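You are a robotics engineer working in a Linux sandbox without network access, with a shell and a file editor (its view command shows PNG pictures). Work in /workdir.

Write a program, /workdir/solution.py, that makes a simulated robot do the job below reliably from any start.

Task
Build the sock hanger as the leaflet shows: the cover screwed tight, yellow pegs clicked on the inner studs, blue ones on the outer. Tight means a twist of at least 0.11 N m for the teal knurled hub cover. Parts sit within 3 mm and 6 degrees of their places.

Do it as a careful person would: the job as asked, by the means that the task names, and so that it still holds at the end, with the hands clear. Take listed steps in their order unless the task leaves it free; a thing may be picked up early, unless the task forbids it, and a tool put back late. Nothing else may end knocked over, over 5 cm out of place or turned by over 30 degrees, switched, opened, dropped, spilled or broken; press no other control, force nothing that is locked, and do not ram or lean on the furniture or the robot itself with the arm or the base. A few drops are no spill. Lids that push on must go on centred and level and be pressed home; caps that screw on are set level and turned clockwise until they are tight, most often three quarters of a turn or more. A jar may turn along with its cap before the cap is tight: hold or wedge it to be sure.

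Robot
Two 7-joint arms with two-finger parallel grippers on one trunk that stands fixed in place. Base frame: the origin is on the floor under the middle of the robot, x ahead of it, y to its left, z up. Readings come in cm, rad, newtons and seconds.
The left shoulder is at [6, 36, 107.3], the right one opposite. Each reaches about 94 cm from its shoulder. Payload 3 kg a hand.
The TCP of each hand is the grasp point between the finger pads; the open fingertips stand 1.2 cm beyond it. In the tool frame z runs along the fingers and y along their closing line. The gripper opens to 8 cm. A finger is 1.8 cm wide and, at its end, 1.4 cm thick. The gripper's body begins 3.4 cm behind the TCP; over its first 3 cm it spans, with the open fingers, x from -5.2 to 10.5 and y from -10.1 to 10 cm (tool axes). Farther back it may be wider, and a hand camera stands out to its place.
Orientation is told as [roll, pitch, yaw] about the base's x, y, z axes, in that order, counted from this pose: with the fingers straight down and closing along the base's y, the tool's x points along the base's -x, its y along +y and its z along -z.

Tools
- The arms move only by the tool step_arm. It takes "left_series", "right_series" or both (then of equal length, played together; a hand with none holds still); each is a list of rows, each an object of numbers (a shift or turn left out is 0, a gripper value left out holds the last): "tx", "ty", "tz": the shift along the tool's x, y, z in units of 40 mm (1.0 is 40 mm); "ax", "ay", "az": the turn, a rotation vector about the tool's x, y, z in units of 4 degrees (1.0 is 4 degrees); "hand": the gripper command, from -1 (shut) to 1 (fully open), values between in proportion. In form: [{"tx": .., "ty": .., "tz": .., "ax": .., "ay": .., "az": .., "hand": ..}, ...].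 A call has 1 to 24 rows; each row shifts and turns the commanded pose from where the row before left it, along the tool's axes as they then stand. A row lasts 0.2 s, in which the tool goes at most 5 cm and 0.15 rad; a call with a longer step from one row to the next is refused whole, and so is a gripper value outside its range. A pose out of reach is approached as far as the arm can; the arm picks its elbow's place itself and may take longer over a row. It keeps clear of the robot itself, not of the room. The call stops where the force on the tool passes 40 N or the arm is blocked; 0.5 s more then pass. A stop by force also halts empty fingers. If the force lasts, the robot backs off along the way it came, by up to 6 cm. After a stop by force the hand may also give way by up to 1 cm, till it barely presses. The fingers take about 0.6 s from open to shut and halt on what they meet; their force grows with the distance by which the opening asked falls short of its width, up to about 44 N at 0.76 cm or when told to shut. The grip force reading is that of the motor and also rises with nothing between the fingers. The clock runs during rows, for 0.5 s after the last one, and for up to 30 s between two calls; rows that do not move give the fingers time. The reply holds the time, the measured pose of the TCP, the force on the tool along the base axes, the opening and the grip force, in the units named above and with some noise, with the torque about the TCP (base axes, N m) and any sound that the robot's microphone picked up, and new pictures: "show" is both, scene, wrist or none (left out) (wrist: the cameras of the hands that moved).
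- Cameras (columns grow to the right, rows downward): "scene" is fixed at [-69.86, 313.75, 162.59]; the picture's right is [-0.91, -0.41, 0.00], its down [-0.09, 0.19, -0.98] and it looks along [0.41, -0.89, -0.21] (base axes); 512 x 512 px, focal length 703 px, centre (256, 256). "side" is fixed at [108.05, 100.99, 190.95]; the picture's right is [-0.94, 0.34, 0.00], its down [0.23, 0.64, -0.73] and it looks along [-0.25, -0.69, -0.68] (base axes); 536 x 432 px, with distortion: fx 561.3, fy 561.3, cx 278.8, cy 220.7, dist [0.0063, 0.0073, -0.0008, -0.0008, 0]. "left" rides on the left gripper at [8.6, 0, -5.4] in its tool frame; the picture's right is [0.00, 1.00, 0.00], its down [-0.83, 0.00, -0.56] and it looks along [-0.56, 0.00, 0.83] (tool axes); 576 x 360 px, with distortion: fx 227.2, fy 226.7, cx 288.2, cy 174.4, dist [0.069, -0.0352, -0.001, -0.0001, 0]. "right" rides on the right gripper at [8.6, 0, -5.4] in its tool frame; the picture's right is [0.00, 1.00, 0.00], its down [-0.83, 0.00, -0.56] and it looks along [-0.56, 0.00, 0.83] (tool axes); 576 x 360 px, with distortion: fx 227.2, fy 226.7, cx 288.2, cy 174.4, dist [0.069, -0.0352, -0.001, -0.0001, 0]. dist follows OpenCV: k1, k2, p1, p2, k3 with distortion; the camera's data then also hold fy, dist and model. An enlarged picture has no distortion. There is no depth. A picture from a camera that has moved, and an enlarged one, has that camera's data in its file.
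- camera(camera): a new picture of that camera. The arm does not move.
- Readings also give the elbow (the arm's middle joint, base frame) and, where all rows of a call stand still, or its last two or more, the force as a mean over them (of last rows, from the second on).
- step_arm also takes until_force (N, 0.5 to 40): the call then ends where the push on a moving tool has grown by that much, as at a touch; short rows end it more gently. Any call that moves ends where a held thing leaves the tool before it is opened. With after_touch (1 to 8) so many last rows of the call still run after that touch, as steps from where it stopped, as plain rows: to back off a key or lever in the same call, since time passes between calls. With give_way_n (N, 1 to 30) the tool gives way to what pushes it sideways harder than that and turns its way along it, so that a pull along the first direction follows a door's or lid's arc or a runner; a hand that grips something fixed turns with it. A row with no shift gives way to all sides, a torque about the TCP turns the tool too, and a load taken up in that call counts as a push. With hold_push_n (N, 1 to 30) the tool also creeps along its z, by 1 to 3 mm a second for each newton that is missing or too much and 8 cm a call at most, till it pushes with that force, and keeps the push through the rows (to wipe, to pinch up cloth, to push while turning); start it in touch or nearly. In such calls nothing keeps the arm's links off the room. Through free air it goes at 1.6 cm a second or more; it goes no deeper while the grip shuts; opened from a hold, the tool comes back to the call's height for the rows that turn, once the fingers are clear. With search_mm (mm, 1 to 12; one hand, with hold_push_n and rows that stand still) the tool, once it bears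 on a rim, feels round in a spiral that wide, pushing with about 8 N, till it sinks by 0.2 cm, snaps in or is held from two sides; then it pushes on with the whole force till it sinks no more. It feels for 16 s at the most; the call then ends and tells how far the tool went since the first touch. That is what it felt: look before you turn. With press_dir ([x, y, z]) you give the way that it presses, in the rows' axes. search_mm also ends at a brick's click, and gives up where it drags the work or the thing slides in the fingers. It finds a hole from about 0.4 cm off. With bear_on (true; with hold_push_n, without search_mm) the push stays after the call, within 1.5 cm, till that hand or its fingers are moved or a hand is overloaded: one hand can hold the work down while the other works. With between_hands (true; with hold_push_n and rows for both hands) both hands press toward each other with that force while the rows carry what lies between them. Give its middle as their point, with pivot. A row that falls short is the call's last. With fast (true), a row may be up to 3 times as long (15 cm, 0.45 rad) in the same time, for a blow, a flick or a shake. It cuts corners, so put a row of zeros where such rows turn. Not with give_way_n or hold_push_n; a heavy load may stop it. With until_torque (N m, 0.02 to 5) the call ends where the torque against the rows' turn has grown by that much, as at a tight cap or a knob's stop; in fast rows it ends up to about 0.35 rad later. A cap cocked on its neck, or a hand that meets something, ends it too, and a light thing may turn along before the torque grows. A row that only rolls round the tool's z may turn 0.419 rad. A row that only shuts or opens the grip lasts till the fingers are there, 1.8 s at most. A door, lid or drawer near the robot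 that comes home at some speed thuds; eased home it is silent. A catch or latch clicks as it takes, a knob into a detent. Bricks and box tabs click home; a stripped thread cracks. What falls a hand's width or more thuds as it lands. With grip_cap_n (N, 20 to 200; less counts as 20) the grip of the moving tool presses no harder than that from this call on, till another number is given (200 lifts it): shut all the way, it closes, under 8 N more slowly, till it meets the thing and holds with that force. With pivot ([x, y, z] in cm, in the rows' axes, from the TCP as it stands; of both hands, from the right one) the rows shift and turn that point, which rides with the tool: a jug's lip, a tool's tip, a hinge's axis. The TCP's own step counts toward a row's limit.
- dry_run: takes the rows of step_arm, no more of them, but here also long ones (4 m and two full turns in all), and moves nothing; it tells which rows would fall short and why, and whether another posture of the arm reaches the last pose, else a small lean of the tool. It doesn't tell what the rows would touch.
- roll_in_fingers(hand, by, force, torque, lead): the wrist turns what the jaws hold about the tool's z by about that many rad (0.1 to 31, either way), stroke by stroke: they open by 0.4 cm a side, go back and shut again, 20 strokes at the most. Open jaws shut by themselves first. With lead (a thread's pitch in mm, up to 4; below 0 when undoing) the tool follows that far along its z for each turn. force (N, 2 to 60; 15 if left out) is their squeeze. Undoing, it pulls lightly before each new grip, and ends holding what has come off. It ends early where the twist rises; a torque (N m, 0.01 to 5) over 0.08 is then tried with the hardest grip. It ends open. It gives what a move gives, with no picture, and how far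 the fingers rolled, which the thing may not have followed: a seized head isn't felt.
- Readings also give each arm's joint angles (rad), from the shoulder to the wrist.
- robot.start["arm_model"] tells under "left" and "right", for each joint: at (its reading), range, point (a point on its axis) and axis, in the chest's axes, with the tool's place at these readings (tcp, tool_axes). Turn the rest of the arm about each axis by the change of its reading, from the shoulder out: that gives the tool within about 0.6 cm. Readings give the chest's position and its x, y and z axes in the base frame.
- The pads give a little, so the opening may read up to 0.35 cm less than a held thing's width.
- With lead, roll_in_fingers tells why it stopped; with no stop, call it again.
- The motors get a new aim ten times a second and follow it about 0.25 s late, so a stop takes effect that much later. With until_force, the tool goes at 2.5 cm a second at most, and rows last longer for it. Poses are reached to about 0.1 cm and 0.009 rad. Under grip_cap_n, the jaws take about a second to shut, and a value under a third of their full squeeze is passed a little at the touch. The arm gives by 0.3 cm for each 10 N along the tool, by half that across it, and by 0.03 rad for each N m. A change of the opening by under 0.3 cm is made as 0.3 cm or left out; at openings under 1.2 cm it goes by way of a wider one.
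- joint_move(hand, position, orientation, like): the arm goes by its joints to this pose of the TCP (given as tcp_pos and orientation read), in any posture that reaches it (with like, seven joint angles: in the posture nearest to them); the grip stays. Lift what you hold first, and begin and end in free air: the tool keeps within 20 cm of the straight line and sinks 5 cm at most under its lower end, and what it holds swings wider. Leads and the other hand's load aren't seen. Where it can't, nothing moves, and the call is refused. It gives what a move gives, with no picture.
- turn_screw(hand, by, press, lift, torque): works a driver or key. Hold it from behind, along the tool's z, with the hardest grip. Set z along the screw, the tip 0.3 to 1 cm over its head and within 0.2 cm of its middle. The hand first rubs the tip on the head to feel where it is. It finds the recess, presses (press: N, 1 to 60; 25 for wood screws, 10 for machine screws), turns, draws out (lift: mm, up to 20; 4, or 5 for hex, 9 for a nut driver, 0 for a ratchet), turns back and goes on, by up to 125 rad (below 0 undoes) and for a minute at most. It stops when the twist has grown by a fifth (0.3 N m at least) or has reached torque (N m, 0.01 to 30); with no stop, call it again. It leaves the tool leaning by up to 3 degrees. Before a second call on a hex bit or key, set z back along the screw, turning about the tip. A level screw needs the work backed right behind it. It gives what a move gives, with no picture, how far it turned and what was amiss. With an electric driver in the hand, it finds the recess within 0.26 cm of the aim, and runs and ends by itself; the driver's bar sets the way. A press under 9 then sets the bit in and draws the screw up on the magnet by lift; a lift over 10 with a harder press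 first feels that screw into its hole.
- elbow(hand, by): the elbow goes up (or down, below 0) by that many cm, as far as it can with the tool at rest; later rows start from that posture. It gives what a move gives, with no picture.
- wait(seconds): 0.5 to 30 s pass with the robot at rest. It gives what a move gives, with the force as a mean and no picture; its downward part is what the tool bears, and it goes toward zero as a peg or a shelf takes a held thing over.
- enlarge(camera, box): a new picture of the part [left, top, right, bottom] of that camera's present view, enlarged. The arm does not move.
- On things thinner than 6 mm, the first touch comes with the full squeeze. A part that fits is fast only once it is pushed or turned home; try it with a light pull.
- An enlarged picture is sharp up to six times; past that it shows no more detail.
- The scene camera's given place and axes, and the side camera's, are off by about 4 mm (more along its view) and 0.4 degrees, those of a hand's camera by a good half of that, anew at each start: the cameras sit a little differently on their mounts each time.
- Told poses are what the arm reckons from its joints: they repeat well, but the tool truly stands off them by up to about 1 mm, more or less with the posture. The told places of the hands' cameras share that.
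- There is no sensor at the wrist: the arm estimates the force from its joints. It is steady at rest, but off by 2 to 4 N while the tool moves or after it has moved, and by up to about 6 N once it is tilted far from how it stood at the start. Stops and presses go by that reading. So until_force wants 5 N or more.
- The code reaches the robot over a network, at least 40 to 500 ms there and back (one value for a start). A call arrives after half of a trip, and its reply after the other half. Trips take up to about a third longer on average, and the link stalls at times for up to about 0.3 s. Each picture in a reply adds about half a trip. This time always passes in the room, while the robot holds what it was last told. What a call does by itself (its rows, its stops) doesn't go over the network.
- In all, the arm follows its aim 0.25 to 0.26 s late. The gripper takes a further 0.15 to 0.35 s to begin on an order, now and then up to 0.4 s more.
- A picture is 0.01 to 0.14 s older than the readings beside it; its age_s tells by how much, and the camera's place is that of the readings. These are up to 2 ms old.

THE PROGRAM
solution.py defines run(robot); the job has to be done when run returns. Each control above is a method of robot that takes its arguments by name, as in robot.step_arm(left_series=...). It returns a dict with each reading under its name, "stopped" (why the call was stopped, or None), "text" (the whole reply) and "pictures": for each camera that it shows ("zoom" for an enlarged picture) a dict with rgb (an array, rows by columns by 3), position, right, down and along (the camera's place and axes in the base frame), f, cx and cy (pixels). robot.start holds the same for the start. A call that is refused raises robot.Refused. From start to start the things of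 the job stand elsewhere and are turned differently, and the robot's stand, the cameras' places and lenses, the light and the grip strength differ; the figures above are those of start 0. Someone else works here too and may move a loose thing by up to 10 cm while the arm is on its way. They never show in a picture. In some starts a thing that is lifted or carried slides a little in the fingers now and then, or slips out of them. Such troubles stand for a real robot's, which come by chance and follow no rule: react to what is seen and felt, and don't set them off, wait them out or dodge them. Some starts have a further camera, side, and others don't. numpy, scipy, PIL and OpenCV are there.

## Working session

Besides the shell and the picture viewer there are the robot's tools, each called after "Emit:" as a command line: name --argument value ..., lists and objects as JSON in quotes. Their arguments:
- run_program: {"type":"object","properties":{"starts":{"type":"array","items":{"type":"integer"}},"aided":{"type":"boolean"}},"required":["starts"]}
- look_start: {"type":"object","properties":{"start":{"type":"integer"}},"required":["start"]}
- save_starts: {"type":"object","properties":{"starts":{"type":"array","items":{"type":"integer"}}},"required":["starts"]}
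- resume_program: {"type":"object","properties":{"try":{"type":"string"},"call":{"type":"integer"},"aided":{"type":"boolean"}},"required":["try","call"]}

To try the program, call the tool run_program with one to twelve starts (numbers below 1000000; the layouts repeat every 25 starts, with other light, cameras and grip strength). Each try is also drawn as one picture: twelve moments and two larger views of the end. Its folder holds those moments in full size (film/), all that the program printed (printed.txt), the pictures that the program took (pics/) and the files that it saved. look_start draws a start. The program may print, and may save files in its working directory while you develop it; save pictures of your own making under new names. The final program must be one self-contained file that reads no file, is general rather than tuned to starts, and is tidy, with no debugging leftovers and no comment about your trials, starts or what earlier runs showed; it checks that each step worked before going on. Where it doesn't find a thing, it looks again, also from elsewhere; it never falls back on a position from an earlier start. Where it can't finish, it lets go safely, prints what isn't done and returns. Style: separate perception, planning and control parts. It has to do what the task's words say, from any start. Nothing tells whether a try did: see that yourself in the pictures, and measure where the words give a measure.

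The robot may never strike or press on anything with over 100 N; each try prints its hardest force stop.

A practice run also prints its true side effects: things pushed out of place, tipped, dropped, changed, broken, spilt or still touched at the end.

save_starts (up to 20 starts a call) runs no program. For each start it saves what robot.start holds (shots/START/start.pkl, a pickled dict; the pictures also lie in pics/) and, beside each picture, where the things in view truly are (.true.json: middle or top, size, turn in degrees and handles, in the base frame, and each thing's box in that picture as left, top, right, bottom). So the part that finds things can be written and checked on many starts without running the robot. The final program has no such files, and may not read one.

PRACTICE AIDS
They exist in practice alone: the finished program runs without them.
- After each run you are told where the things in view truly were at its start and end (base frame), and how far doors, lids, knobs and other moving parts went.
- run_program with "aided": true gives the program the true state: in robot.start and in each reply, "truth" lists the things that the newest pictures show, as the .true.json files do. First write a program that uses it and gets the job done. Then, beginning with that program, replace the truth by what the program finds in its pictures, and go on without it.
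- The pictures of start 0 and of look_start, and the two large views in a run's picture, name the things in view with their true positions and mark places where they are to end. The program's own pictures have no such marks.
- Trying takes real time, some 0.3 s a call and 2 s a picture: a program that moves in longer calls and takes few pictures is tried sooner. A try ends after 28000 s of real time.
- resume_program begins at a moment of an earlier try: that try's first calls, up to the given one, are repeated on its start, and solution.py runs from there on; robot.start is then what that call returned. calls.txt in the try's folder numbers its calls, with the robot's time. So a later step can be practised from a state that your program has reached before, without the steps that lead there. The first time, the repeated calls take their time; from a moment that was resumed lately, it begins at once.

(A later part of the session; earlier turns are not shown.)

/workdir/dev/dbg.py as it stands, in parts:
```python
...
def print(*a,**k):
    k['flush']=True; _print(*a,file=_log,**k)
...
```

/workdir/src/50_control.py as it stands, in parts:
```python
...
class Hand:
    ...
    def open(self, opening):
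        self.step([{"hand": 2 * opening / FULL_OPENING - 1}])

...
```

```bash
cd /workdir; cat src/30_view.py src/35_fit.py
```

```text
GAMMA = 2.0


def even_tones(light):
    """Light on a scale on which edges in shadow count as much as bright ones."""
    return 22 * np.sqrt(255 * light ** (1 / GAMMA) + 8.0)


class View:
    """One picture with its camera; `mount` corrects the told place and axes of the camera."""

    def __init__(self, picture, mount=np.zeros(6), blockers=()):
        self.rgb = np.ascontiguousarray(picture["rgb"])
        self.told = frame(picture["position"], np.array([picture[k] for k in ("right", "down", "along")]).T)
        self.focal = np.array([picture["f"], picture.get("fy", picture["f"])], float)
        self.centre = np.array([picture["cx"], picture["cy"]], float) - 0.5
        self.dist = np.array(picture["dist"], float) if "dist" in picture else None
        self.size = np.array(self.rgb.shape[1::-1])
        self.blockers = list(blockers)
        self.light = cv2.GaussianBlur((self.rgb.astype(np.float32) / 255) ** GAMMA, (0, 0), 0.8)
        self.remount(mount)

    def remount(self, mount):
        self.pose = self.told @ twist_frame(mount)
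        self.position = self.pose[:3, 3]

    def local(self, points):
        return (points - self.position) @ self.pose[:3, :3]

    def project(self, points):
        local = self.local(np.asarray(points, float))
        depth = np.maximum(local[..., 2], 0.5)
        x, y = local[..., 0] / depth, local[..., 1] / depth
        if self.dist is not None:
            k1, k2, p1, p2, k3 = self.dist
            r2 = np.minimum(x * x + y * y, 2.4)
            gain = 1 + r2 * (k1 + r2 * (k2 + r2 * k3))
            x, y = (x * gain + 2 * p1 * x * y + p2 * (r2 + 2 * x * x),
                    y * gain + p1 * (r2 + 2 * y * y) + 2 * p2 * x * y)
        return np.stack([x, y], -1) * self.focal + self.centre

    def covers(self, points, border=4):
        pixels = self.project(points)
        return (self.local(points)[..., 2] > 1) & ((pixels > border) & (pixels < self.size - 1 - border)).all(-1)

    def scale(self, point):
        """Pixels per cm at that point."""
        return self.focal[0] / max(self.local(np.asarray(point, float))[2], 1.0)

    def sample(self, pixels, image=None):
        """Colours at an (n, m, 2) array of pixels."""
        pixels = pixels.astype(np.float32)
        return cv2.remap(self.light if image is None else image, pixels[..., 0], pixels[..., 1],
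                         cv2.INTER_LINEAR, borderMode=cv2.BORDER_REPLICATE)


def edge_normals(view, pose, points, tangents):
    """Pixels of own-frame points, and the unit vectors across and along their edges."""
    pixels = view.project(apply(pose, points))
    along = view.project(apply(pose, points + 0.01 * tangents)) - pixels
    along /= np.linalg.norm(along, axis=1, keepdims=True) + 1e-9
    return pixels, along[:, ::-1] * (1, -1), along


def find_edges(view, pixels, across, along, reach):
    """For each pixel the offset to the best image edge within reach, and that edge's strength."""
    span = int(math.ceil(reach * 1.5)) + 4
    steps = np.arange(-span, span + 1)
    line = pixels[:, None] + steps[None, :, None] * across[:, None]
    light = sum(view.sample(line + k * along[:, None]) for k in (-2.5, -1.25, 0, 1.25, 2.5)) / 5
    rows = np.arange(len(pixels))
    strength, slope = (np.linalg.norm(p[:, 2:] - p[:, :-2], axis=2) / 2 for p in (even_tones(light), light))
    middle = strength[:, 2:-2]
    peak = (middle >= strength[:, 1:-3]) & (middle >= strength[:, 3:-1])
    merit = np.where(peak, middle, 0) * np.exp(-(steps[3:-3] / reach) ** 2)
    best = merit.argmax(1) + 2
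    found = np.where(merit.max(1) > 0, strength[rows, best], 0.0)
    best += slope[rows[:, None], best[:, None] + (-1, 0, 1)].argmax(1) - 1
    left, middle, right = (slope[rows, best + k] for k in (-1, 0, 1))
    fine = np.clip(0.5 * (left - right) / np.minimum(left - 2 * middle + right, -1e-7), -0.5, 0.5)
    return steps[best + 1] + fine, found


class Fit:
    """A fitted pose; `support` is the share of the part's visible edges that the picture confirms."""

    def __init__(self, pose, support, count):
        self.pose, self.support, self.count = pose, support, count


ON_TABLE = (2.0, 2.0, 0.03, 0.0, 0.0, 0.3)
STAGES = (0.3, 0.2, 0.12, 0.07, 0.04, 0.03)


def match_edges(shape, pose, view, reach, blockers=()):
    """Own-frame edge points with their pixels, normals, offsets to the image edges and weights."""
    points, tangents = shape.trace(view, pose, blockers, spacing=4.0)[2:]
    if len(points) == 0:
        return None
    pixels, across, along = edge_normals(view, pose, points, tangents)
    reach = max(reach * view.scale(apply(pose, points.mean(0))), 1.6)
    offset, strength = find_edges(view, pixels, across, along, reach)
    return points, pixels, across, offset, np.clip((strength - 1.5) / 6, 0, 1), reach


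def robust_step(slopes, offsets, weights, widths, drift, sigma):
    """The parameter step that best explains the offsets, under a Gaussian prior."""
    step = np.zeros(len(sigma))
    for _ in range(5):
        weight = weights / (1 + ((offsets - slopes @ step) / widths) ** 2) ** 2 / (20 + 10 * widths ** 2)
        step = np.linalg.solve(slopes.T @ (slopes * weight[:, None]) + np.diag(sigma ** -2.0),
                               slopes.T @ (weight * offsets) - drift / sigma ** 2)
    return step


def fit_pose(shape, start, views, sigma=ON_TABLE, stages=STAGES, blockers=(), pivot=(0, 0, 0)):
    """Refines a pose on image edges; sigma is the freedom along and about the part's own axes."""
    sigma = np.array(sigma, float)
    free = np.flatnonzero(sigma)
    twist = np.zeros(6)

    def placed(change):
        return start @ frame(pivot) @ twist_frame(change) @ frame(-np.array(pivot, float))

    for reach in stages:
        rows = []
        for view in views:
            found = match_edges(shape, placed(twist), view, reach, blockers)
            if found:
                points, pixels, across, offset, weight, width = found
                slopes = [((view.project(apply(placed(twist + 1e-4 * np.eye(6)[k]), points)) - pixels) * across).sum(1)
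                          for k in free]
                rows.append((np.array(slopes).T / 1e-4, offset, weight, np.full(len(offset), 0.5 * width)))
        if not rows:
            return Fit(start, 0.0, 0)
        twist[free] += robust_step(*map(np.concatenate, zip(*rows)), twist[free], sigma[free])
    return rate_pose(shape, placed(twist), views, blockers)


def rate_pose(shape, pose, views, blockers=()):
    hits = []
    for view in views:
        found = match_edges(shape, pose, view, 0.12, blockers)
        if found:
            hits.append(found[4] * (np.abs(found[3]) < max(0.4 * found[5], 1.0)))
    hits = np.concatenate(hits) if hits else np.zeros(0)
    return Fit(pose, float(hits.mean()) if len(hits) else 0.0, len(hits))


def search_pose(shape, start, view, spans, step, blockers=(), pivot=(0, 0, 0), lever=5.0):
    """The best pose on a grid round the start; spans are half widths along and about the own axes."""
    points, tangents = shape.trace(view, start, blockers, spacing=6.0)[2:]
    if len(points) < 10:
        return start
    pick = np.linspace(0, len(points) - 1, min(len(points), 300)).astype(int)
    points, tangents = points[pick], tangents[pick]
    across = edge_normals(view, start, points, tangents)[1].astype(np.float32)
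    blur = max(0.5 * step * view.scale(apply(start, points.mean(0))), 0.7)
    image = cv2.GaussianBlur(even_tones(view.light), (0, 0), blur)
    slope_u, slope_v = (cv2.Sobel(image, cv2.CV_32F, a, b) * (blur / 8) for a, b in ((1, 0), (0, 1)))
    axes = [np.linspace(-span, span, 2 * int(math.ceil(span * (1 if k < 3 else lever) / step)) + 1)
            for k, span in enumerate(spans)]
    shifts = np.array(list(itertools.product(*axes[:3])))
    best = (-np.inf, start)
    for turn in itertools.product(*axes[3:]):
        turned = (points - pivot) @ rotation(turn).T + pivot
        pixels = view.project(apply(start, turned[None] + shifts[:, None]))
        du, dv = view.sample(pixels, slope_u), view.sample(pixels, slope_v)
        square = np.linalg.norm(du * across[:, :1] + dv * across[:, 1:], axis=2)
        skew = np.linalg.norm(du * across[:, 1:] - dv * across[:, :1], axis=2)
        score = (np.maximum(square - skew, 0) / (square + 10)).mean(1)
        k = score.argmax()
        if score[k] > best[0]:
            best = (score[k], start @ frame(shifts[k] + pivot, rotation(turn)) @ frame(-np.array(pivot, float)))
    return best[1]


def fit_mount(shape, poses, views, mount):
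    """The camera's error on its mount, and the part's pose, from several views of one resting part."""
    count = len(views)
    sigma = np.array([0.3] * 3 + [0.004] * 3 + [3.0, 3.0, 3.0, 0.5] + [0.03] * (3 * count))
    start = poses[0]
    state = np.concatenate([mount, np.zeros(4 + 3 * count)])

    def arrange(values, k):
        views[k].remount(values[:6])
        return shifted(start @ flat_frame(*values[6:10]), *values[10 + 3 * k:13 + 3 * k])

    for stage, reach in enumerate((0.06, 0.08, 0.06, 0.04, 0.03, 0.03)):
        rows = []
        for k, view in enumerate(views):
            pose = arrange(state, k)
            points, pixels, across, offset, weight, width = match_edges(shape, pose if stage else poses[k], view, reach)
            target = pixels + offset[:, None] * across
            pixels = view.project(apply(pose, points))
            slopes = []
            for nudge in 1e-4 * np.eye(len(state)):
                moved = apply(arrange(state + nudge, k), points)
                slopes.append(((view.project(moved) - pixels) * across).sum(1) / 1e-4)
            rows.append((np.array(slopes).T, ((target - pixels) * across).sum(1), weight,
                         np.full(len(offset), 0.5 * width if stage else 15.0)))
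        state += robust_step(*map(np.concatenate, zip(*rows)), state, sigma)
    for view in views:
        view.remount(state[:6])
    return state[:6], start @ flat_frame(*state[6:10])
```

```bash
cd /workdir; cat src/40_survey.py src/50_control.py
```

```text
HUES = {"wood": (12, 34, 0.5), "yellow": (36, 62, 0.5), "teal": (168, 203, 0.25), "blue": (208, 245, 0.4)}


def colour_layers(view):
    """Pictures of where each of the parts' colours shows, balanced on the grey of the table."""
    rgb = 255 * view.light ** (1 / GAMMA)
    pale = np.ptp(rgb, axis=2) < 0.3 * rgb.max(2)
    grey = np.median(rgb[pale & (rgb.max(2) > 35)], axis=0) if pale.mean() > 0.1 else np.full(3, 90.0)
    hue, saturation, value = cv2.split(cv2.cvtColor((rgb / grey).astype(np.float32), cv2.COLOR_RGB2HSV))
    layers = {name: (hue > low) & (hue < high) & (saturation > least) & (value > 0.15)
              for name, (low, high, least) in HUES.items()}
    layers["grey"] = (saturation < 0.13) & (value > 0.4)
    layers["white"] = np.log(np.clip((rgb / grey).min(2), 0.6, 4.0))
    layers["open"] = np.ones(hue.shape, np.uint8)
    for shape, pose in view.blockers:
        for piece in shape.pieces:
            points = apply(pose, piece)
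            if (view.local(points)[:, 2] > 0.5).all():
                cv2.fillConvexPoly(layers["open"], cv2.convexHull(view.project(points).astype(np.int32)), 0)
    layers["open"] = cv2.erode(layers["open"], np.ones((13, 13), np.uint8))
    return {name: layer.astype(np.float32) for name, layer in layers.items()}


class Survey:
    """Pictures from above, merged into maps of the table top."""

    CORNER, CELL, SIZE = np.array([42.0, -62.0]), 0.2, (320, 620)

    def __init__(self, views, table=None):
        self.views = views
        self.layers = [colour_layers(view) for view in views]
        self.grid = self.place(np.indices(self.SIZE).transpose(1, 2, 0))
        self.table = self.measure_table() if table is None else table

    def place(self, cells):
        return self.CORNER + self.CELL * np.asarray(cells, float)

    def disc(self, diameter):
        return cv2.getStructuringElement(cv2.MORPH_ELLIPSE, (int(diameter / self.CELL) | 1,) * 2)

    def stack(self, name, z, stride=1):
        """One layer of every picture laid on the level z, and where each picture shows that level."""
        grid = self.grid[::stride, ::stride]
        points = np.dstack([grid, np.full(grid.shape[:2], z)])
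        values, seen = [], []
        for view, layers in zip(self.views, self.layers):
            pixels = view.project(points)
            values.append(view.sample(pixels, layers[name]))
            seen.append(view.sample(pixels, layers["open"]) * view.covers(points))
        return np.array(values), np.array(seen, np.float32)

    def merged(self, name, height):
        """The layer at a height over the table; pictures from straight above count most."""
        values, seen = self.stack(name, self.table + height)
        for weight, view in zip(seen, self.views):
            slant = ((self.grid - view.position[:2]) ** 2).sum(2) / (view.position[2] - self.table) ** 2
            weight /= (1 + slant) ** 4
        return (values * seen).sum(0) / (seen.sum(0) + 1e-6)

    def measure_table(self):
        """The level at which the teal parts of all pictures fall on each other."""
        def agreement(z):
            values, seen = self.stack("teal", z + 0.7, stride=2)
            shared = (values * seen).sum(0)
            return (shared ** 2 - ((values * seen) ** 2).sum(0)).sum() / ((shared * (seen.sum(0) - 1)).sum() + 1)

        coarse = max(np.arange(62.0, 88.0), key=agreement)
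        return max(coarse + np.arange(-0.8, 0.9, 0.2), key=agreement)

    def blobs(self, mask):
        """The points of each connected patch, the largest first."""
        count, labels = cv2.connectedComponents(mask.astype(np.uint8))
        return sorted((self.grid[labels == k] for k in range(1, count)), key=len, reverse=True)

    def table_top(self):
        """The outline of the table, as far as the pictures show it."""
        grey = (self.merged("grey", 0) > 0.6).astype(np.uint8)
        return hull_of(self.blobs(cv2.morphologyEx(grey, cv2.MORPH_OPEN, self.disc(4)))[0])

    def discs(self):
        """The teal discs as (centre, radius, direction of a hook or None)."""
        teal = (self.merged("teal", 0.6) > 0.5).astype(np.uint8)
        depth = cv2.distanceTransform(cv2.morphologyEx(teal, cv2.MORPH_CLOSE, self.disc(2.4)), cv2.DIST_L2, 5) * self.CELL
        discs = []
        while depth.max() > 3.0:
            radius = float(depth.max())
            peak = self.place(np.unravel_index(depth.argmax(), depth.shape))
            near = np.linalg.norm(self.grid - peak, axis=2) < radius + 1
            centre = self.grid[near & (depth > radius - 0.5)].mean(0)
            depth[near] = 0
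            angles = np.radians(np.arange(0, 360, 2.0))
            rays = centre + np.stack([np.cos(angles), np.sin(angles)], 1)[:, None] * np.arange(5.8, 8.0, 0.2)[:, None]
            along = self.at(teal, rays).mean(1)
            rod = np.maximum(along - np.maximum(np.roll(along, 7), np.roll(along, -7)), 0) ** 4
            hook = float(np.angle(rod @ np.exp(1j * angles))) if rod.max() > 0.1 else None
            discs.append((centre, radius, hook))
        return discs

    def at(self, layer, points):
        cells = np.clip(((points - self.CORNER) / self.CELL).round().astype(int), 0, np.array(self.SIZE) - 1)
        return layer[cells[..., 0], cells[..., 1]]

    def bars(self, spared=()):
        """White bars of an arm's size as (middle, direction), the clearest first; `spared` outlines are left out."""
        white = self.merged("white", 1.2)
        ridge = np.clip(cv2.morphologyEx(white, cv2.MORPH_TOPHAT, self.disc(3.4)) / 0.45, 0, 1).astype(np.float32)
        for outline in spared:
            cv2.fillConvexPoly(ridge, ((outline - self.CORNER) / self.CELL).round().astype(np.int32)[:, ::-1], 0)
        u, v = (np.indices((75, 75)) - 37) * self.CELL
        angles = np.radians(np.arange(0, 180, 3.0))
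        scores = []
        for angle in angles:
            along, across = np.abs(u * math.cos(angle) + v * math.sin(angle)), np.abs(v * math.cos(angle) - u * math.sin(angle))
            core, flank = (along < 6.9) & (across < 0.6), (along < 6.9) & (across > 1.1) & (across < 1.7)
            scores.append(cv2.filter2D(ridge, -1, (core / core.sum() - 0.7 * flank / flank.sum()).astype(np.float32)))
        scores, bars = np.array(scores), []
        while scores.max() > 0.5 and len(bars) < 12:
            k, *cell = np.unravel_index(scores.argmax(), scores.shape)
            middle, angle = self.place(cell), angles[k]
            bars.append((middle, angle, scores.max()))
            offset = self.grid - middle
            taken = (np.abs(offset @ heading(angle)) < 9) & (np.abs(offset @ heading(angle + math.pi / 2)) < 1.2)
            for j in np.flatnonzero(np.abs(wrap(angles - angle, math.pi)) < 0.35):
                scores[j][taken] = 0
        return bars

    def board(self):
        """The pose of the wooden board that the pegs stand on, or None."""
        values, seen = self.stack("wood", self.table + BOARD_TOP)
        wood = cv2.morphologyEx(((values * seen).max(0) > 0.6).astype(np.uint8), cv2.MORPH_OPEN, self.disc(0.8))
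        outline = self.table_top()
        for points in self.blobs(cv2.morphologyEx(wood, cv2.MORPH_CLOSE, self.disc(2.4))):
            centre, size, angle = cv2.minAreaRect(points.astype(np.float32))
            if min(size) > 1.5 * BOARD_HALF[1] and max(size) < 2.6 * BOARD_HALF[0] and depth_in(outline, centre) > 0:
                return flat_frame(*centre, self.table, math.radians(angle + 90 * (size[0] < size[1])))
        return None

    def uprights(self, colour):
        """The places where a peg of this colour stands."""
        stacks = [self.stack(colour, self.table + height) for height in (2.2, 3.0, 3.8, 4.6, 5.4, 6.0)]
        filled, seen = sum(v * s for v, s in stacks), sum(s for v, s in stacks)
        score = cv2.GaussianBlur(filled.sum(0) / np.maximum(seen.sum(0), 12), (0, 0), 1.5)
        places = []
        while score.max() > 0.55:
            peak = self.place(np.unravel_index(score.argmax(), score.shape))
            near = np.linalg.norm(self.grid - peak, axis=2) < 2.8
            places.append((self.grid[near & (score > 0.85 * score.max())].mean(0), score.max()))
            score[near] = 0
        return places


# ============================================================================
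# Control
# ============================================================================

FINGERS_DOWN = np.diag([-1.0, 1.0, -1.0])
CAMERA_IN_TOOL = frame((8.6, 0, -5.4), np.array([[0, 1, 0], [-0.8267, 0, -0.5626], [-0.5626, 0, 0.8267]]).T)
FULL_OPENING = 8.0


def tool_pose(position, yaw, lean=0.0):
    """Fingers down, the camera on the side opposite to `yaw`; a lean lifts the camera's side."""
    return frame(position, rotation((0, 0, yaw)) @ rotation((0, lean, 0)) @ FINGERS_DOWN)


def tool_angles(pose):
    """The yaw and the lean of a tool pose."""
    yaw = math.atan2(-pose[0, 1], pose[1, 1])
    return yaw, math.atan2(-heading(yaw) @ pose[:2, 2], -pose[2, 2])


class Hand:
    """One arm with its gripper and camera."""

    def __init__(self, rig, side):
        self.rig, self.robot, self.side = rig, rig.robot, side
        start = rig.reading
        self.shoulder = np.array(start["chest position"]) + start["arm_model"][side]["point"][0]
        self.wrist_middle = -0.785 if side == "left" else 0.785
        self.lens = {k: v for k, v in start["pictures"][side].items()}
        self.mount = np.zeros(6)
        self.offset, self.skew = np.zeros(3), np.eye(3)

    def read(self, name):
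        return self.rig.reading[f"{self.side}_{name}"]

    @property
    def pose(self):
        """The tool's pose as read, brought in line with the camera's place in the last picture."""
        turn = Rotation.from_euler("xyz", self.read("orientation")).as_matrix()
        return frame(self.position, self.skew @ turn @ FINGERS_DOWN)

    @property
    def position(self):
        return self.read("tcp_pos") + self.offset

    @property
    def width(self):
        return self.read("grip_width")

    @property
    def force(self):
        return np.array(self.read("force"), float)

    def bearing(self, position):
        return math.atan2(position[1] - self.shoulder[1], position[0] - self.shoulder[0])

    def wrist_turn(self, pose):
        """How far the last joint stands from the middle of its range."""
        return wrap(tool_angles(pose)[0] - self.bearing(pose[:3, 3]) - self.wrist_middle)

    def slack(self, pose):
        """How many cm are left before the arm is stretched at this pose."""
        flange = pose[:3, 3] - 20.7 * pose[:3, 2] - self.shoulder
        along = flange @ pose[:3, 2]
        return 71.9 - math.hypot(math.sqrt(max(flange @ flange - along ** 2, 0.0)) - 8.8, along)

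    def reaches(self, pose, slack=1.0):
        return self.slack(pose) >= slack and abs(self.wrist_turn(pose)) < 2.75

    def path(self, start, goal, step):
        """Poses from start to goal, turning the wrist the way that its range allows."""
        (yaw0, lean0), (yaw1, lean1) = tool_angles(start), tool_angles(goal)
        turn = (self.wrist_turn(goal) + self.bearing(goal[:3, 3])) - (self.wrist_turn(start) + self.bearing(start[:3, 3]))
        if abs(wrap(yaw1 - yaw0)) < 0.3 and abs(self.wrist_turn(start)) > 2.6 and abs(self.wrist_turn(goal)) > 2.6:
            turn = wrap(yaw1 - yaw0)
        rolls = [rotvec(tool_pose(p[:3, 3], *tool_angles(p))[:3, :3].T @ p[:3, :3]) for p in (start, goal)]
        shift = goal[:3, 3] - start[:3, 3]
        angle = math.hypot(turn, lean1 - lean0) + np.linalg.norm(rolls[1] - rolls[0])
        count = max(1, math.ceil(np.linalg.norm(shift) / step), math.ceil(angle / min(0.14, 0.06 * step)))
        return [tool_pose(start[:3, 3] + t * shift, yaw0 + t * turn, lean0 + t * (lean1 - lean0))
                @ frame(axes=rotation(rolls[0] + t * (rolls[1] - rolls[0])))
                for t in np.arange(1, count + 1) / count]

    def step(self, rows, **options):
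        return self.rig.call("step_arm", **{f"{self.side}_series": rows}, **options)

    def move(self, *goals, step=4.5, opening=None, rest=0, **options):
        """Goes through the poses by `step` cm a row; tells whether nothing stopped it."""
        poses = [self.pose]
        for goal in goals:
            poses += self.path(poses[-1], goal, step)
        poses += poses[-1:] * rest
        for first in range(1, len(poses), 24):
            rows, last = [], self.pose
            for pose in poses[first:first + 24]:
                change = inverse(last) @ pose
                values = np.concatenate([change[:3, 3] / 4, np.degrees(rotvec(change[:3, :3])) / 4])
                rows.append(dict(zip(("tx", "ty", "tz", "ax", "ay", "az"), map(float, values))))
                if opening is not None:
                    rows[-1]["hand"] = 2 * opening / FULL_OPENING - 1
                last = pose
            if self.step(rows, **options)["stopped"]:
                return False
        return True

    def open(self, opening):
        self.step([{"hand": 2 * opening / FULL_OPENING - 1}])

    def view_of(self, picture):
        fingers = Shape(screens=gripper_pieces(self.width))
        view = View(picture, self.mount)
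        view.tool = view.told @ inverse(CAMERA_IN_TOOL)
        view.blockers = [(fingers, view.tool)]
        self.offset = self.offset + view.tool[:3, 3] - self.position
        self.skew = rotation(rotvec(view.tool[:3, :3] @ self.pose[:3, :3].T @ self.skew))
        return view

    def picture(self):
        return self.view_of(self.rig.call("camera", camera=self.side)["pictures"][self.side])

    def close_up(self, points, border=0.5):
        """An enlarged picture that holds these points."""
        camera = self.pose @ CAMERA_IN_TOOL
        wide = View(dict(self.lens, position=camera[:3, 3], right=camera[:3, 0], down=camera[:3, 1],
                         along=camera[:3, 2]), self.mount)
        pixels = np.clip(wide.project(points), 0, wide.size)
        half = np.ptp(pixels, axis=0) / 2 + border * wide.scale(np.mean(points, axis=0))
        half = wide.size / 2 * np.clip((2 * half / wide.size).max(), 1 / 6, 1)
        middle = np.clip((pixels.min(0) + pixels.max(0)) / 2, half, wide.size - half)
        corners = [int(v) for v in np.concatenate([middle - half, middle + half]).round()]
        return self.view_of(self.rig.call("enlarge", camera=self.side, box=corners)["pictures"]["zoom"])


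class Rig:
    """The robot with its latest readings."""

    def __init__(self, robot):
        self.robot, self.reading = robot, dict(robot.start)
        self.left, self.right = Hand(self, "left"), Hand(self, "right")

    def call(self, name, **arguments):
        reply = getattr(self.robot, name)(**arguments)
        self.reading.update(reply)
        return reply
```

```bash
cd /workdir; cat dev/mk.sh dev/dbg.py dev/sk1.py dev/e5.py dev/e7.py
```

```text
#!/bin/bash
# mk.sh experiment.py : build solution.py from src + dbg + experiment
cd /workdir; cat src/*.py dev/dbg.py "$@" > solution.py; python3 -m py_compile solution.py
np.set_printoptions(precision=3,suppress=True,linewidth=200)
def xyyaw(p): return np.array([*p[:3,3],np.degrees(yaw_of(p))])
def tw(p): return np.concatenate([p[:3,3],np.degrees(rotvec(p[:3,:3]))])
_KNOWN=('t:','left_','right_','chest','left joints','right joints')
def extra(r): return ' | '.join(l for l in r['text'].split('\n') if not l.startswith(_KNOWN))
def show(h,tag='',goal=None):
    r=h.rig.reading
    print(f"{tag:10s} t={r['t']} p={h.position} o={h.read('orientation')} F={h.force} M={h.read('moment')} w={h.width} gf={h.read('gripper_force')}", '' if goal is None else f'err={tw(inverse(goal)@h.pose)}', r['stopped'] or '', extra(r),flush=True)
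_n=[0]
def dump(view,items,tag='',blockers=()):
    sc=1.5
    im=cv2.resize(view.rgb[...,::-1],None,fx=sc,fy=sc,interpolation=cv2.INTER_CUBIC)
    for sh,pose in items:
        p=sh.trace(view,pose,blockers,spacing=5)[2]
        for u in view.project(apply(pose,p)):
            cv2.circle(im,tuple(((u+0.5)*sc*8-4).round().astype(int)),7,(0,0,255),-1,cv2.LINE_AA,3)
    _n[0]+=1
    cv2.imwrite('ov%03d_%s.jpg'%(_n[0],tag),im)
def outline(shape,pose): return apply(pose,shape.corners)
_log=open('log.txt','w')
_print=print
def print(*a,**k):
    k['flush']=True; _print(*a,file=_log,**k)
def dev_rig(robot):
    s=robot.start
    s.setdefault('arm_model',{'left':{'point':[[6,36,0]]},'right':{'point':[[6,-36,0]]}})
    s.setdefault('pictures',{})
    for side in ('left','right'):
        if side not in s['pictures']: s['pictures'][side]=robot.camera(camera=side)['pictures'][side]
    return Rig(robot)
def rig0(robot):
    rig=dev_rig(robot)
    rig.left.mount=np.array([-0.11,-0.084,-0.123,0.0004,0.0004,0.0003]); rig.right.mount=np.array([-0.205,0.238,-0.193,-0.001,-0.0003,0.0002])
    return rig
def settle(h,g,point=(0,0,0),tol=0.025,n=8):
    es=[]
    for i in range(n):
        e=apply(h.pose,point)-apply(g,point); es.append(e.round(2).tolist())
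        if np.hypot(*e[:2])<tol and abs(e[2])<0.07: break
        h.move(shifted(h.pose,*(-e*0.6)))
    return es
def locate(h,shape,pose,pivot=(0,0,0),spans=(0.6,0.6,0,0,0,0.06),blockers=(),tag=None):
    v=h.close_up(outline(shape,pose))
    p=search_pose(shape,pose,v,spans,0.1,pivot=pivot,blockers=blockers)
    f=fit_pose(shape,p,[v],pivot=pivot,blockers=blockers); print('  fit',tag,xyyaw(f.pose),round(f.support,2),f.count)
    if tag: dump(v,[(shape,f.pose)],tag)
    return f.pose
def pick_arm(L,arm,g=2.9):
    yaw=yaw_of(arm)
    L.move(tool_pose(apply(arm,(g,0,7)),yaw),opening=2.3)
    arm=locate(L,ARM,arm,(6,0,0))
    G=tool_pose(apply(arm,(g,0,1.55)),yaw_of(arm))
    L.move(shifted(G,z=1.5),G,step=2); show(L,'at',G)
    L.open(0); show(L,'shut',G); held=inverse(L.pose)@arm
    L.move(shifted(G,z=4),step=2)
    return held
def look(L,held,hub,bl):
    v=L.close_up(np.vstack([outline(HUB,hub),apply(L.pose@held,[(2,0,1)])]),0)
    f=fit_pose(ARM,v.tool@held,[v],(0.5,0.1,0.1,0.002,0.01,0.01),pivot=(2.9,0,0.8))
    h=fit_pose(HUB,hub,[v],(1,1,0.2,0,0,0.2),blockers=[(ARM,f.pose)]+bl)
    print('held change',tw(inverse(v.tool@held)@f.pose),round(f.support,2),'hub',xyyaw(h.pose),round(h.support,2))
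    return inverse(v.tool)@f.pose,h.pose
def fetch_far(L,arm,to):
    stud=apply(arm,(5.7,0,0)); yaw=L.bearing(stud)+math.pi
    def grip(stud,lean):
        T=tool_pose((0,0,0),yaw,lean); corner=stud+np.append(0.45*heading(yaw),1.52)
        return tool_pose(corner-apply(T,(-0.9,0,1.2)),yaw,lean)
    lean=next(l for l in np.arange(0,0.7,0.02) if L.slack(grip(stud,l))>0.8); print('lean',lean)
    G=grip(stud,lean); H=G@frame((0,0,-4))
    L.move(shifted(H,x=-8,z=3),H,opening=2.2); show(L,'far hover',H)
    arm=locate(L,ARM,arm,(6,0,0),tag='far'); G=grip(apply(arm,(5.7,0,0)),lean)
    L.move(shifted(G,z=1.2),G,step=1.5); show(L,'far at',G)
    L.open(0); show(L,'far shut',G); held=inverse(L.pose)@arm
    L.move(shifted(G,z=0.5),step=1); show(L,'far lift')
    E=to@inverse(held); L.move(shifted(E,z=0.5),E,step=2); show(L,'far set',E)
    L.open(2.2); L.move(shifted(E,z=4))
    return to
def run(robot):
    rig=rig0(robot); L,R=rig.left,rig.right
    hub=flat_frame(65.507,1.843,73.84,math.radians(-44.07)); done=[5,0,1,3]
    arms=[(68.4,21.4,-88),(91.2,29.2,-103)]
    for (x,y,a),k in zip(arms,(4,2)):
        arm=flat_frame(x,y,73.84,math.radians(a))@frame((-5.9,0,0))
        if x>86: arm=fetch_far(L,arm,shifted(arm,x=-11))
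        held=pick_arm(L,arm)
        def goal(z,dx=0,dy=0): return hub@spoke_frame(k)@frame((dx,dy,z))@inverse(held)
        def err(): return tw(inverse(hub@spoke_frame(k))@L.pose@held)
        L.move(goal(4),goal(1.3)); show(L,'over')
        for t in range(3):
            held,hub=look(L,held,hub,[(ARM,hub@spoke_frame(j)) for j in done])
            L.move(goal(1.1)); es=settle(L,goal(1.1),held[:3,3],tol=0.07,n=3)
            print('--',k,es); print('    before',err(),L.force)
            L.step([dict(tz=0.5/4),{}]); print('    after ',err(),L.force,extra(rig.reading))
            if err()[2]<0.76: break
            L.step([dict(tz=-0.7/4),{}])
        L.move(goal(0.03),step=0.3,rest=2); print('    home ',err(),L.force,extra(rig.reading))
        L.open(2.3); L.move(shifted(L.pose,z=4),step=2); done.append(k)
        v=L.close_up(np.vstack([outline(HUB,hub),outline(ARM,hub@spoke_frame(k))]),0)
        hub=fit_pose(HUB,hub,[v],(1,1,0.2,0,0,0.2),blockers=[(ARM,hub@spoke_frame(j)) for j in done]).pose
        f=fit_pose(ARM,hub@spoke_frame(k),[v],(0.3,0.3,0.3,0.02,0.05,0.05)); print('   seated',tw(inverse(hub@spoke_frame(k))@f.pose),f.support,xyyaw(hub))
    dump(v,[(HUB,hub),(ARM,f.pose)],'end')
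    L.move(shifted(L.pose,z=8),tool_pose((50,40,98),-1.57))
def run(robot):
    rig=rig0(robot); L,R=rig.left,rig.right
    hub=flat_frame(65.62,2.02,74,math.radians(-44.17)); cov=flat_frame(59.2,-28.6,74,0)
    for yaw in (1.7,):
        R.move(tool_pose(apply(cov,(0,0,8))+np.append(2*heading(yaw),0),yaw),opening=4.6)
        cov=locate(R,COVER,cov,spans=(0.8,0.8,0,0,0,0),tag='cover')
    G=tool_pose(apply(cov,(0,0,1.8)),1.7)
    R.move(shifted(G,z=2),G,step=2); R.open(0); show(R,'shut',G); held=inverse(R.pose)@cov
    R.move(shifted(G,z=5),step=2)
    seat=flat_frame(*hub[:2,3],74+1.3,yaw_of(R.pose@held))
    R.move(shifted(seat,y=5,z=4)@inverse(held)); show(R,'over')
    v=R.close_up(np.vstack([outline(HUB,hub),apply(R.pose@held,[(0,0,0)])]),0)
    f=fit_pose(COVER,v.tool@held,[v],(0.3,0.3,0.3,0.01,0.01,0))
    h=fit_pose(HUB,hub,[v],(1,1,0.2,0,0,0.2),blockers=[(COVER,f.pose)]); dump(v,[(COVER,f.pose),(HUB,h.pose)],'held')
    print('held change',tw(inverse(v.tool@held)@f.pose),round(f.support,2),'hub',xyyaw(h.pose),round(h.support,2))
    held=inverse(v.tool)@f.pose; hub=h.pose
    def goal(z): return flat_frame(*hub[:2,3],hub[2,3]+z,yaw_of(R.pose@held))@inverse(held)
    def err(): return tw(inverse(hub)@R.pose@held)[:3]
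    R.move(goal(4),goal(3.1)); print(settle(R,goal(3.1),held[:3,3],tol=0.06,n=3))
    for i in range(9):
        R.step([dict(tz=(0.5 if i==0 else 0.25)/4),{}]); print(err(),R.force,R.read('moment'),extra(rig.reading))
        if R.force[2]>6: break
    R.step([dict(tz=-0.1/4),{}])
    def peek():
        nonlocal hub
        v=R.close_up(outline(HUB,hub),0)
        bl=[(COVER,frame(hub[:3,3])@frame((0,0,err()[2])))]
        p=search_pose(HUB,hub,v,(0,0,0,0,0,0.5),0.1,blockers=bl)
        f=fit_pose(HUB,p,[v],(1,1,0.05,0,0,0.2),blockers=bl); hub=f.pose; print('   hub',xyyaw(hub),f.support,f.count)
    for stroke in range(4):
        for part in range(4):
            r=R.step([dict(az=2.5)]*5,hold_push_n=15,until_torque=0.2); show(R,'turn'); print('   ',err())
            if r['stopped']: break
        peek()
        if r['stopped']: break
        R.move(R.pose@frame((0,0,-0.45))); show(R,'relax')
        R.open(4.4); R.move(tool_pose(R.position,1.7)); R.open(0); show(R,'regrip')
    R.move(R.pose@frame((0,0,-0.45)))
    R.open(4.4); R.move(shifted(R.pose,z=5),step=2)
    v=R.close_up(outline(HUB,hub)); dump(v,[],'after')
```

```bash
cd /workdir; cat dev/lib.py dev/e1.py dev/e6.py dev/mont.py; ls runs runs/014_start0 runs/014_start0/pics shots | head -120; cat runs/014_start0/log.txt
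```

```text
import math, json, glob, sys, pickle
import cv2
import numpy as np
from scipy.spatial import ConvexHull
from scipy.spatial.transform import Rotation
np.set_printoptions(precision=3,suppress=True,linewidth=160)
for f in sorted(glob.glob('/workdir/src/*.py')):
    exec(compile(open(f).read(),f,'exec'))
def loadpic(path):
    d=json.load(open(path.replace('.png','.json')))
    d={k:(np.array(v) if isinstance(v,list) else v) for k,v in d.items()}
    d['rgb']=cv2.imread(path)[...,::-1].copy()
    return d
def overlay(view,items,sc=2,blockers=()):
    im=cv2.resize(view.rgb[...,::-1],None,fx=sc,fy=sc,interpolation=cv2.INTER_CUBIC)
    for sh,pose in items:
        e,t,p,tg=sh.trace(view,pose,blockers,spacing=4)
        for u in view.project(apply(pose,p)):
            cv2.circle(im,tuple(((u+0.5)*sc*8-4).round().astype(int)),6,(0,0,255),-1,cv2.LINE_AA,3)
    return im
def tile(ims,cols,name):
    H=max(i.shape[0] for i in ims); W=max(i.shape[1] for i in ims)
    M=np.zeros(((len(ims)+cols-1)//cols*H,cols*W,3),np.uint8)
    for k,i in enumerate(ims): M[(k//cols)*H:(k//cols)*H+i.shape[0],(k%cols)*W:(k%cols)*W+i.shape[1]]=i
    cv2.imwrite(name,M)
def shape_fit(groups,params,sig,reaches=(8,6,5,4,3,3,2,2,2)):
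    """groups: list of (views, mountfn(params), builder(params)->kwargs, posefn(params)); fits all params with sig>0"""
    keys=[k for k in params if sig.get(k,0)>0]; p0=dict(params)
    for reach in reaches:
        Js=[];rs=[];ws=[]
        for views,mf,build,pf in groups:
            kw=build(params); sh=Shape(**kw); pose=pf(params)
            alts=[]
            for k in keys:
                q=dict(params); q[k]+=1e-4; kq=build(q)
                alts.append((np.vstack(list(kq.get('solids',[]))+list(kq.get('marks',[]))),pf(q),mf(q)))
            for v in views:
                v.remount(mf(params))
                e,t,p,tg=sh.trace(v,pose,spacing=3)
                if len(p)==0: continue
                px,n,al=edge_normals(v,pose,p,tg); off,st=find_edges(v,px,n,al,reach)
                J=[]
                for C,po,m in alts:
                    v.remount(m); pp=C[sh.ends[e,0]]*(1-t)+C[sh.ends[e,1]]*t
                    J.append(((v.project(apply(po,pp))-px)*n).sum(1)/1e-4)
                v.remount(mf(params))
                Js.append(np.array(J).T); rs.append(off); ws.append(np.clip((st-2)/10,0,1))
        J=np.vstack(Js); r=np.concatenate(rs); w0=np.concatenate(ws)
        S=np.array([sig[k] for k in keys]); cur=np.array([params[k]-p0[k] for k in keys]); d=np.zeros(len(keys))
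        for it in range(5):
            w=w0/(1+((r-J@d)/(0.4*reach))**2)**2/10
            d=np.linalg.solve(J.T@(J*w[:,None])+np.diag(1/S**2),J.T@(w*r)-cur/S**2)
        for k,x in zip(keys,d): params[k]+=x
    print('med abs',np.median(np.abs(r[w0>0.5])),len(r))
    return params
def tw(p): return np.concatenate([p[:3,3],np.degrees(rotvec(p[:3,:3]))])
def xyyaw(p): return np.array([*p[:3,3],np.degrees(yaw_of(p))])
def hand_view(path,width=8,mount=np.zeros(6)):
    v=View(loadpic(path),mount); v.tool=v.told@inverse(CAMERA_IN_TOOL); v.blockers=[(Shape(screens=gripper_pieces(width)),v.tool)]; return v
def calib(h,hub,yaws):
    views=[];poses=[]
    c=hub[:3,3]
    for yaw,lean in yaws:
        T=tool_pose((0,0,0),yaw,lean); cam=T@CAMERA_IN_TOOL
        pos=c+[0,0,1]-(cam[:3,3]+16*cam[:3,2])+np.append(heading(yaw),0)*1.0
        g=tool_pose(pos,yaw,lean); print('slack',h.slack(g),h.wrist_turn(g))
        h.move(g); show(h,'cal',g)
        v=h.close_up(outline(HUB,hub))
        p=search_pose(HUB,hub,v,(0.8,0.8,0,0,0,0.1),0.12)
        f=fit_pose(HUB,p,[v],(1,1,0.4,0,0,0.2)); print(xyyaw(f.pose),f.support,f.count)
        views.append(v); poses.append(f.pose)
    h.mount,hub=fit_mount(HUB,poses,views,h.mount); print('mount',h.mount,xyyaw(hub))
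    for v in views: f=fit_pose(HUB,hub,[v],(1,1,0.4,0,0,0.2)); print('  ',xyyaw(f.pose),f.support)
    return hub
def run(robot):
    rig=Rig(robot); L,R=rig.left,rig.right
    hub=flat_frame(72.9,2.08,74,0.843-math.pi/3)
    g=tool_pose((72.9,2.08,82),0); L.move(g,opening=3); show(L,'hover',g)
    for i in range(3): L.move(g); show(L,'again',g)
    for i in range(2): L.step([{}]); show(L,'still',g)
    for d in ((0.05,0,0),(0.05,0.05,0),(0.02,0.05,0.05),(0,0,0)):
        q=shifted(g,*d); L.move(q); show(L,'small',q)
    g=tool_pose((72.9,2.08,76.8),0); L.move(g,step=1.5); show(L,'down',g)
    L.open(0); show(L,'shut',g)
    L.move(shifted(g,z=0.4),step=1); show(L,'lift')
    g=tool_pose((65.5,2,77.2),math.radians(16-48.3)); L.move(g,step=1.5); show(L,'carry',g)
    L.move(shifted(g,z=-0.45),step=0.3,rest=2); show(L,'set',g)
    L.open(3); L.move(shifted(g,z=6))
    hub=flat_frame(65.5,2,74,math.radians(16-60))
    hub=calib(L,hub,[(0.6,0),(-0.8,-0.25),(-2.2,0),(-3.4,0.45)])
    L.move(shifted(L.pose,z=8),tool_pose((50,40,98),-1.57))
    R.move(tool_pose((55,-30,98),0),tool_pose((64,0,90),0))
    calib(R,hub,[(-0.6,0),(0.8,-0.25),(2.2,0),(3.4,0.45)])
    R.move(shifted(R.pose,z=8),tool_pose((48,-40,98),0))
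def cam_pose(pos,yaw=math.pi,lean=0.6):
    T=tool_pose((0,0,0),yaw,lean)
    return tool_pose(np.array(pos)-(T@CAMERA_IN_TOOL)[:3,3],yaw,lean)
def run(robot):
    rig=Rig(robot); L,R=rig.left,rig.right
    for h,pos in ((L,(72,20,108)),(R,(72,-22,108))):
        g=cam_pose(pos); print(h.slack(g),h.wrist_turn(g))
        h.move(g); show(h,'survey',g)
    for h in (L,R):
        h.picture()
        y=h.position[1]
        h.close_up(box(55,92,y-22,y+22,74,74),0)
import sys, cv2, numpy as np
# mont.py out cols scale [r] files...
out=sys.argv[1]; cols=int(sys.argv[2]); sc=float(sys.argv[3]); fs=sys.argv[4:]
rot = fs[0]=='r'
if rot: fs=fs[1:]
ims=[cv2.imread(f) for f in fs]
if rot: ims=[i[::-1,::-1].copy() for i in ims]
ims=[cv2.resize(i,None,fx=sc,fy=sc,interpolation=cv2.INTER_CUBIC if sc>1 else cv2.INTER_AREA) for i in ims]
H=max(i.shape[0] for i in ims); W=max(i.shape[1] for i in ims)
rows=(len(ims)+cols-1)//cols
M=np.zeros((rows*H,cols*W,3),np.uint8)
for k,i in enumerate(ims):
    y=(k//cols)*H; x=(k%cols)*W
    M[y:y+i.shape[0],x:x+i.shape[1]]=i
    cv2.putText(M,fs[k].split('/')[-1][:-4],(x+3,y+14),0,0.45,(0,0,255),1)
cv2.imwrite(out,M)
runs:
003_start0
004_start0
005_start0
006_start0
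007_start0
007_start1
007_start2
008_start0
009_start0
010_start0
011_start0
012_start101
012_start103
012_start104
012_start105
012_start108
012_start111
012_start115
012_start121
013_start0
014_start0

runs/014_start0:
calls.txt
film
film.png
log.txt
ov001_cover.jpg
ov002_held.jpg
ov003_after.jpg
pics
printed.txt
solution.py

runs/014_start0/pics:
049_left.json
049_left.png
050_right.json
050_right.png
053_zoom.json
053_zoom.png
059_zoom.json
059_zoom.png
078_zoom.json
078_zoom.png
082_zoom.json
082_zoom.png

shots:
0
1
10
11
12
13
14
15
16
17
18
19
2
20
21
22
23
24
3
4
5
6
7
8
9
  fit cover [ 59.174 -28.556  74.006  -1.066] 0.68 552
shut       t=69.1 p=[ 59.09  -28.557  75.864] o=[-0.003, 0.002, 1.7] F=[-1.4  1.2  0.3] M=[-0.12, -0.2, 0.14] w=3.11 gf=44.4 err=[-0.01   0.084 -0.058  0.151  0.185 -0.096]  
over       t=72.9 p=[65.53   7.123 81.184] o=[-0.005, 0.003, 1.697] F=[-1.2  1.4  1.1] M=[-0.22, -0.24, 0.05] w=3.11 gf=43.7   
held change [-0.074 -0.144  0.154 -0.051  0.034 -0.   ] 0.81 hub [ 65.606   2.009  74.039 -44.142] 0.85
[[0.06, -0.03, 0.06], [0.06, -0.02, 0.05], [-0.0, -0.06, 0.02]]
[-0.069  0.013  2.607] [-0.9  0.6  1.8] [-0.12, -0.09, 0.12] 
[-0.034  0.005  2.357] [-0.9  0.9  2.6] [-0.19, -0.14, 0.18] 
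[-0.022 -0.012  2.127] [-0.9  1.4  2.1] [-0.31, -0.13, 0.15] 
[-0.015  0.045  2.077] [-1.4  1.2  5.4] [-0.18, -0.18, 0.25] 
[-0.008  0.152  2.056] [-2.4  0.3  9.4] [-0.16, -0.07, 0.17] 
turn       t=85.5 p=[65.731  2.27  77.77 ] o=[-0.003, -0.002, 0.827] F=[-0.3  0.2 12.9] M=[-0.21, -0.18, 0.11] w=3.11 gf=44.0   
    [-0.097  0.15   2.025]
turn       t=87.3 p=[65.741  2.26  77.75 ] o=[-0.003, -0.009, -0.044] F=[-0.5 -0.9 13.5] M=[-0.15, -0.02, 0.15] w=3.11 gf=44.0   
    [-0.173  0.21   2.005]
turn       t=89.1 p=[65.701  2.24  77.74 ] o=[0.004, -0.009, -0.918] F=[ 0.9  1.2 14.8] M=[-0.28, 0.09, -0.05] w=3.11 gf=43.5   
    [-0.207  0.279  1.995]
turn       t=91.2 p=[65.711  2.23  77.73 ] o=[0.001, 0.005, -1.604] F=[-0.7  1.   3. ] M=[-0.27, -0.1, 0.09] w=3.11 gf=44.3  stopped in row 5 (right hand): the torque grew by the amount asked; the commanded pose is now the measured one stopped in row 5 (right hand): the torque grew by the amount asked; the commanded pose is now the measured one
    [-0.162  0.358  1.988]
   hub [ 65.846   2.166  74.045 -41.815] 0.7984074354171753 437
```

View /workdir/start0/pics/000_side.png

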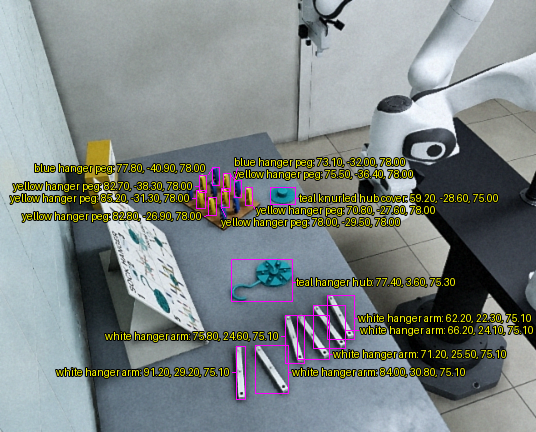

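```bash
cd /workdir; ls pics runs/003_start0/pics runs/004_start0/pics runs/005_start0/pics | head -100; ls shots/0 shots/0/pics; python3 -c "
import json
d=json.load(open('shots/0/pics/000_side.true.json'))
print(json.dumps(d)[:3000])"
```

```text
pics:

runs/003_start0/pics:
000_left.json
000_left.png
000_right.json
000_right.png
000_scene.json
000_scene.png
000_side.json
000_side.png
001_left.json
001_left.png
002_zoom.json
002_zoom.png
003_left.json
003_left.png
004_zoom.json
004_zoom.png
005_left.json
005_left.png
007_zoom.json
007_zoom.png
008_left.json
008_left.png
009_zoom.json
009_zoom.png
013_left.json
013_left.png
014_zoom.json
014_zoom.png
018_right.json
018_right.png
019_zoom.json
019_zoom.png
021_right.json
021_right.png
022_zoom.json
022_zoom.png
024_right.json
024_right.png
025_zoom.json
025_zoom.png

runs/004_start0/pics:
000_left.json
000_left.png
000_right.json
000_right.png
000_scene.json
000_scene.png
000_side.json
000_side.png
002_left.json
002_left.png
003_zoom.json
003_zoom.png
004_zoom.json
004_zoom.png
005_zoom.json
005_zoom.png
006_zoom.json
006_zoom.png
007_zoom.json
007_zoom.png
008_zoom.json
008_zoom.png
012_zoom.json
012_zoom.png
013_zoom.json
013_zoom.png
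017_zoom.json
017_zoom.png
020_zoom.json
020_zoom.png
023_zoom.json
023_zoom.png
028_zoom.json
028_zoom.png
029_zoom.json
029_zoom.png
030_zoom.json
030_zoom.png
032_zoom.json
032_zoom.png
033_zoom.json
033_zoom.png
034_zoom.json
034_zoom.png

runs/005_start0/pics:
000_left.json
000_left.png
000_right.json
000_right.png
000_scene.json
000_scene.png
000_side.json
000_side.png
004_zoom.json
shots/0:
pics
start.pkl

shots/0/pics:
000_left.json
000_left.png
000_left.true.json
000_right.json
000_right.png
000_right.true.json
000_scene.json
000_scene.png
000_scene.true.json
000_side.json
000_side.png
000_side.true.json
{"time_s": 0.0, "things": [{"name": "teal hanger hub", "centre": [77.4, 3.6, 75.3], "size": [10.0, 19.2, 3.0], "yaw": -72.0, "tilt": 0, "foot_top_z": [73.8, 76.8], "box": [231, 259, 292, 301]}, {"name": "white hanger arm", "centre": [62.2, 22.3, 75.1], "size": [13.6, 1.4, 2.3], "yaw": -91.0, "tilt": 0, "foot_top_z": [74.0, 76.3], "box": [327, 295, 354, 339]}, {"name": "white hanger arm", "centre": [66.2, 24.1, 75.1], "size": [13.6, 1.4, 2.3], "yaw": -82.0, "tilt": 0, "foot_top_z": [74.0, 76.3], "box": [313, 305, 345, 348]}, {"name": "white hanger arm", "centre": [71.2, 25.5, 75.1], "size": [13.6, 1.4, 2.3], "yaw": -82.0, "tilt": 0, "foot_top_z": [74.0, 76.3], "box": [297, 315, 329, 359]}, {"name": "white hanger arm", "centre": [75.8, 24.6, 75.1], "size": [13.6, 1.4, 2.3], "yaw": -97.0, "tilt": 0, "foot_top_z": [74.0, 76.3], "box": [285, 315, 304, 363]}, {"name": "white hanger arm", "centre": [91.2, 29.2, 75.1], "size": [13.6, 1.4, 2.3], "yaw": -103.0, "tilt": 0, "foot_top_z": [74.0, 76.3], "box": [236, 346, 245, 399]}, {"name": "white hanger arm", "centre": [84.0, 30.8, 75.1], "size": [13.6, 1.4, 2.3], "yaw": -79.0, "tilt": 0, "foot_top_z": [74.0, 76.3], "box":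 [255, 345, 288, 393]}, {"name": "teal knurled hub cover", "centre": [59.2, -28.6, 75.0], "size": [8.4, 8.0, 2.1], "yaw": -84.0, "tilt": 0, "foot_top_z": [74.0, 76.1], "box": [270, 187, 295, 204]}, {"name": "yellow hanger peg", "centre": [70.8, -27.6, 78.0], "size": [2.1, 1.3, 6.4], "yaw": -62.0, "tilt": 0, "foot_top_z": [74.8, 81.2], "box": [245, 187, 252, 205]}, {"name": "yellow hanger peg", "centre": [82.7, -38.3, 78.0], "size": [2.1, 1.3, 6.4], "yaw": -62.0, "tilt": 0, "foot_top_z": [74.8, 81.2], "box": [199, 175, 206, 192]}, {"name": "yellow hanger peg", "centre": [75.5, -36.4, 78.0], "size": [2.1, 1.3, 6.4], "yaw": -62.0, "tilt": 0, "foot_top_z": [74.8, 81.2], "box": [223, 173, 230, 191]}, {"name": "yellow hanger peg", "centre": [78.0, -29.5, 78.0], "size": [2.1, 1.3, 6.4], "yaw": -62.0, "tilt": 0, "foot_top_z": [74.8, 81.2], "box": [221, 188, 229, 207]}, {"name": "yellow hanger peg", "centre": [82.8, -26.9, 78.0], "size": [2.1, 1.3, 6.4], "yaw": -62.0, "tilt": 0, "foot_top_z": [74.8, 81.2], "box": [208, 197, 216, 215]}, {"name": "yellow hanger peg", "centre": [85.2, -31.3, 78.0], "size": [2.1, 1.3, 6.4], "yaw": -62.0, "tilt": 0, "foot_top_z": [74.8, 81.2], "box": [196, 190, 205, 208]}, {"name": "blue hanger peg", "centre": [73.1, -32.0, 78.0], "size": [2.1, 1.3, 6.4], "yaw": -62.0, "tilt": 0, "foot_top_z": [74.8, 81.2], "box": [234, 180, 241, 197]}, {"name": "blue hanger peg", "centre": [77.8, -40.9, 78.0], "size": [2.1, 1.3, 6.4], "yaw": -62.0, "tilt": 0, "foot_top_z": [74.8, 81.2], "box": [212, 167, 219, 185]}]}
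```

```bash
cd /workdir; python3 dev/mont.py m0.png 3 0.9 runs/004_start0/pics/00[3-8]_zoom.png; python3 dev/mont.py m1.png 3 0.9 runs/003_start0/pics/0{02,04,19,22,25}_zoom.png runs/003_start0/pics/021_right.png
```

```text
(no output)
```

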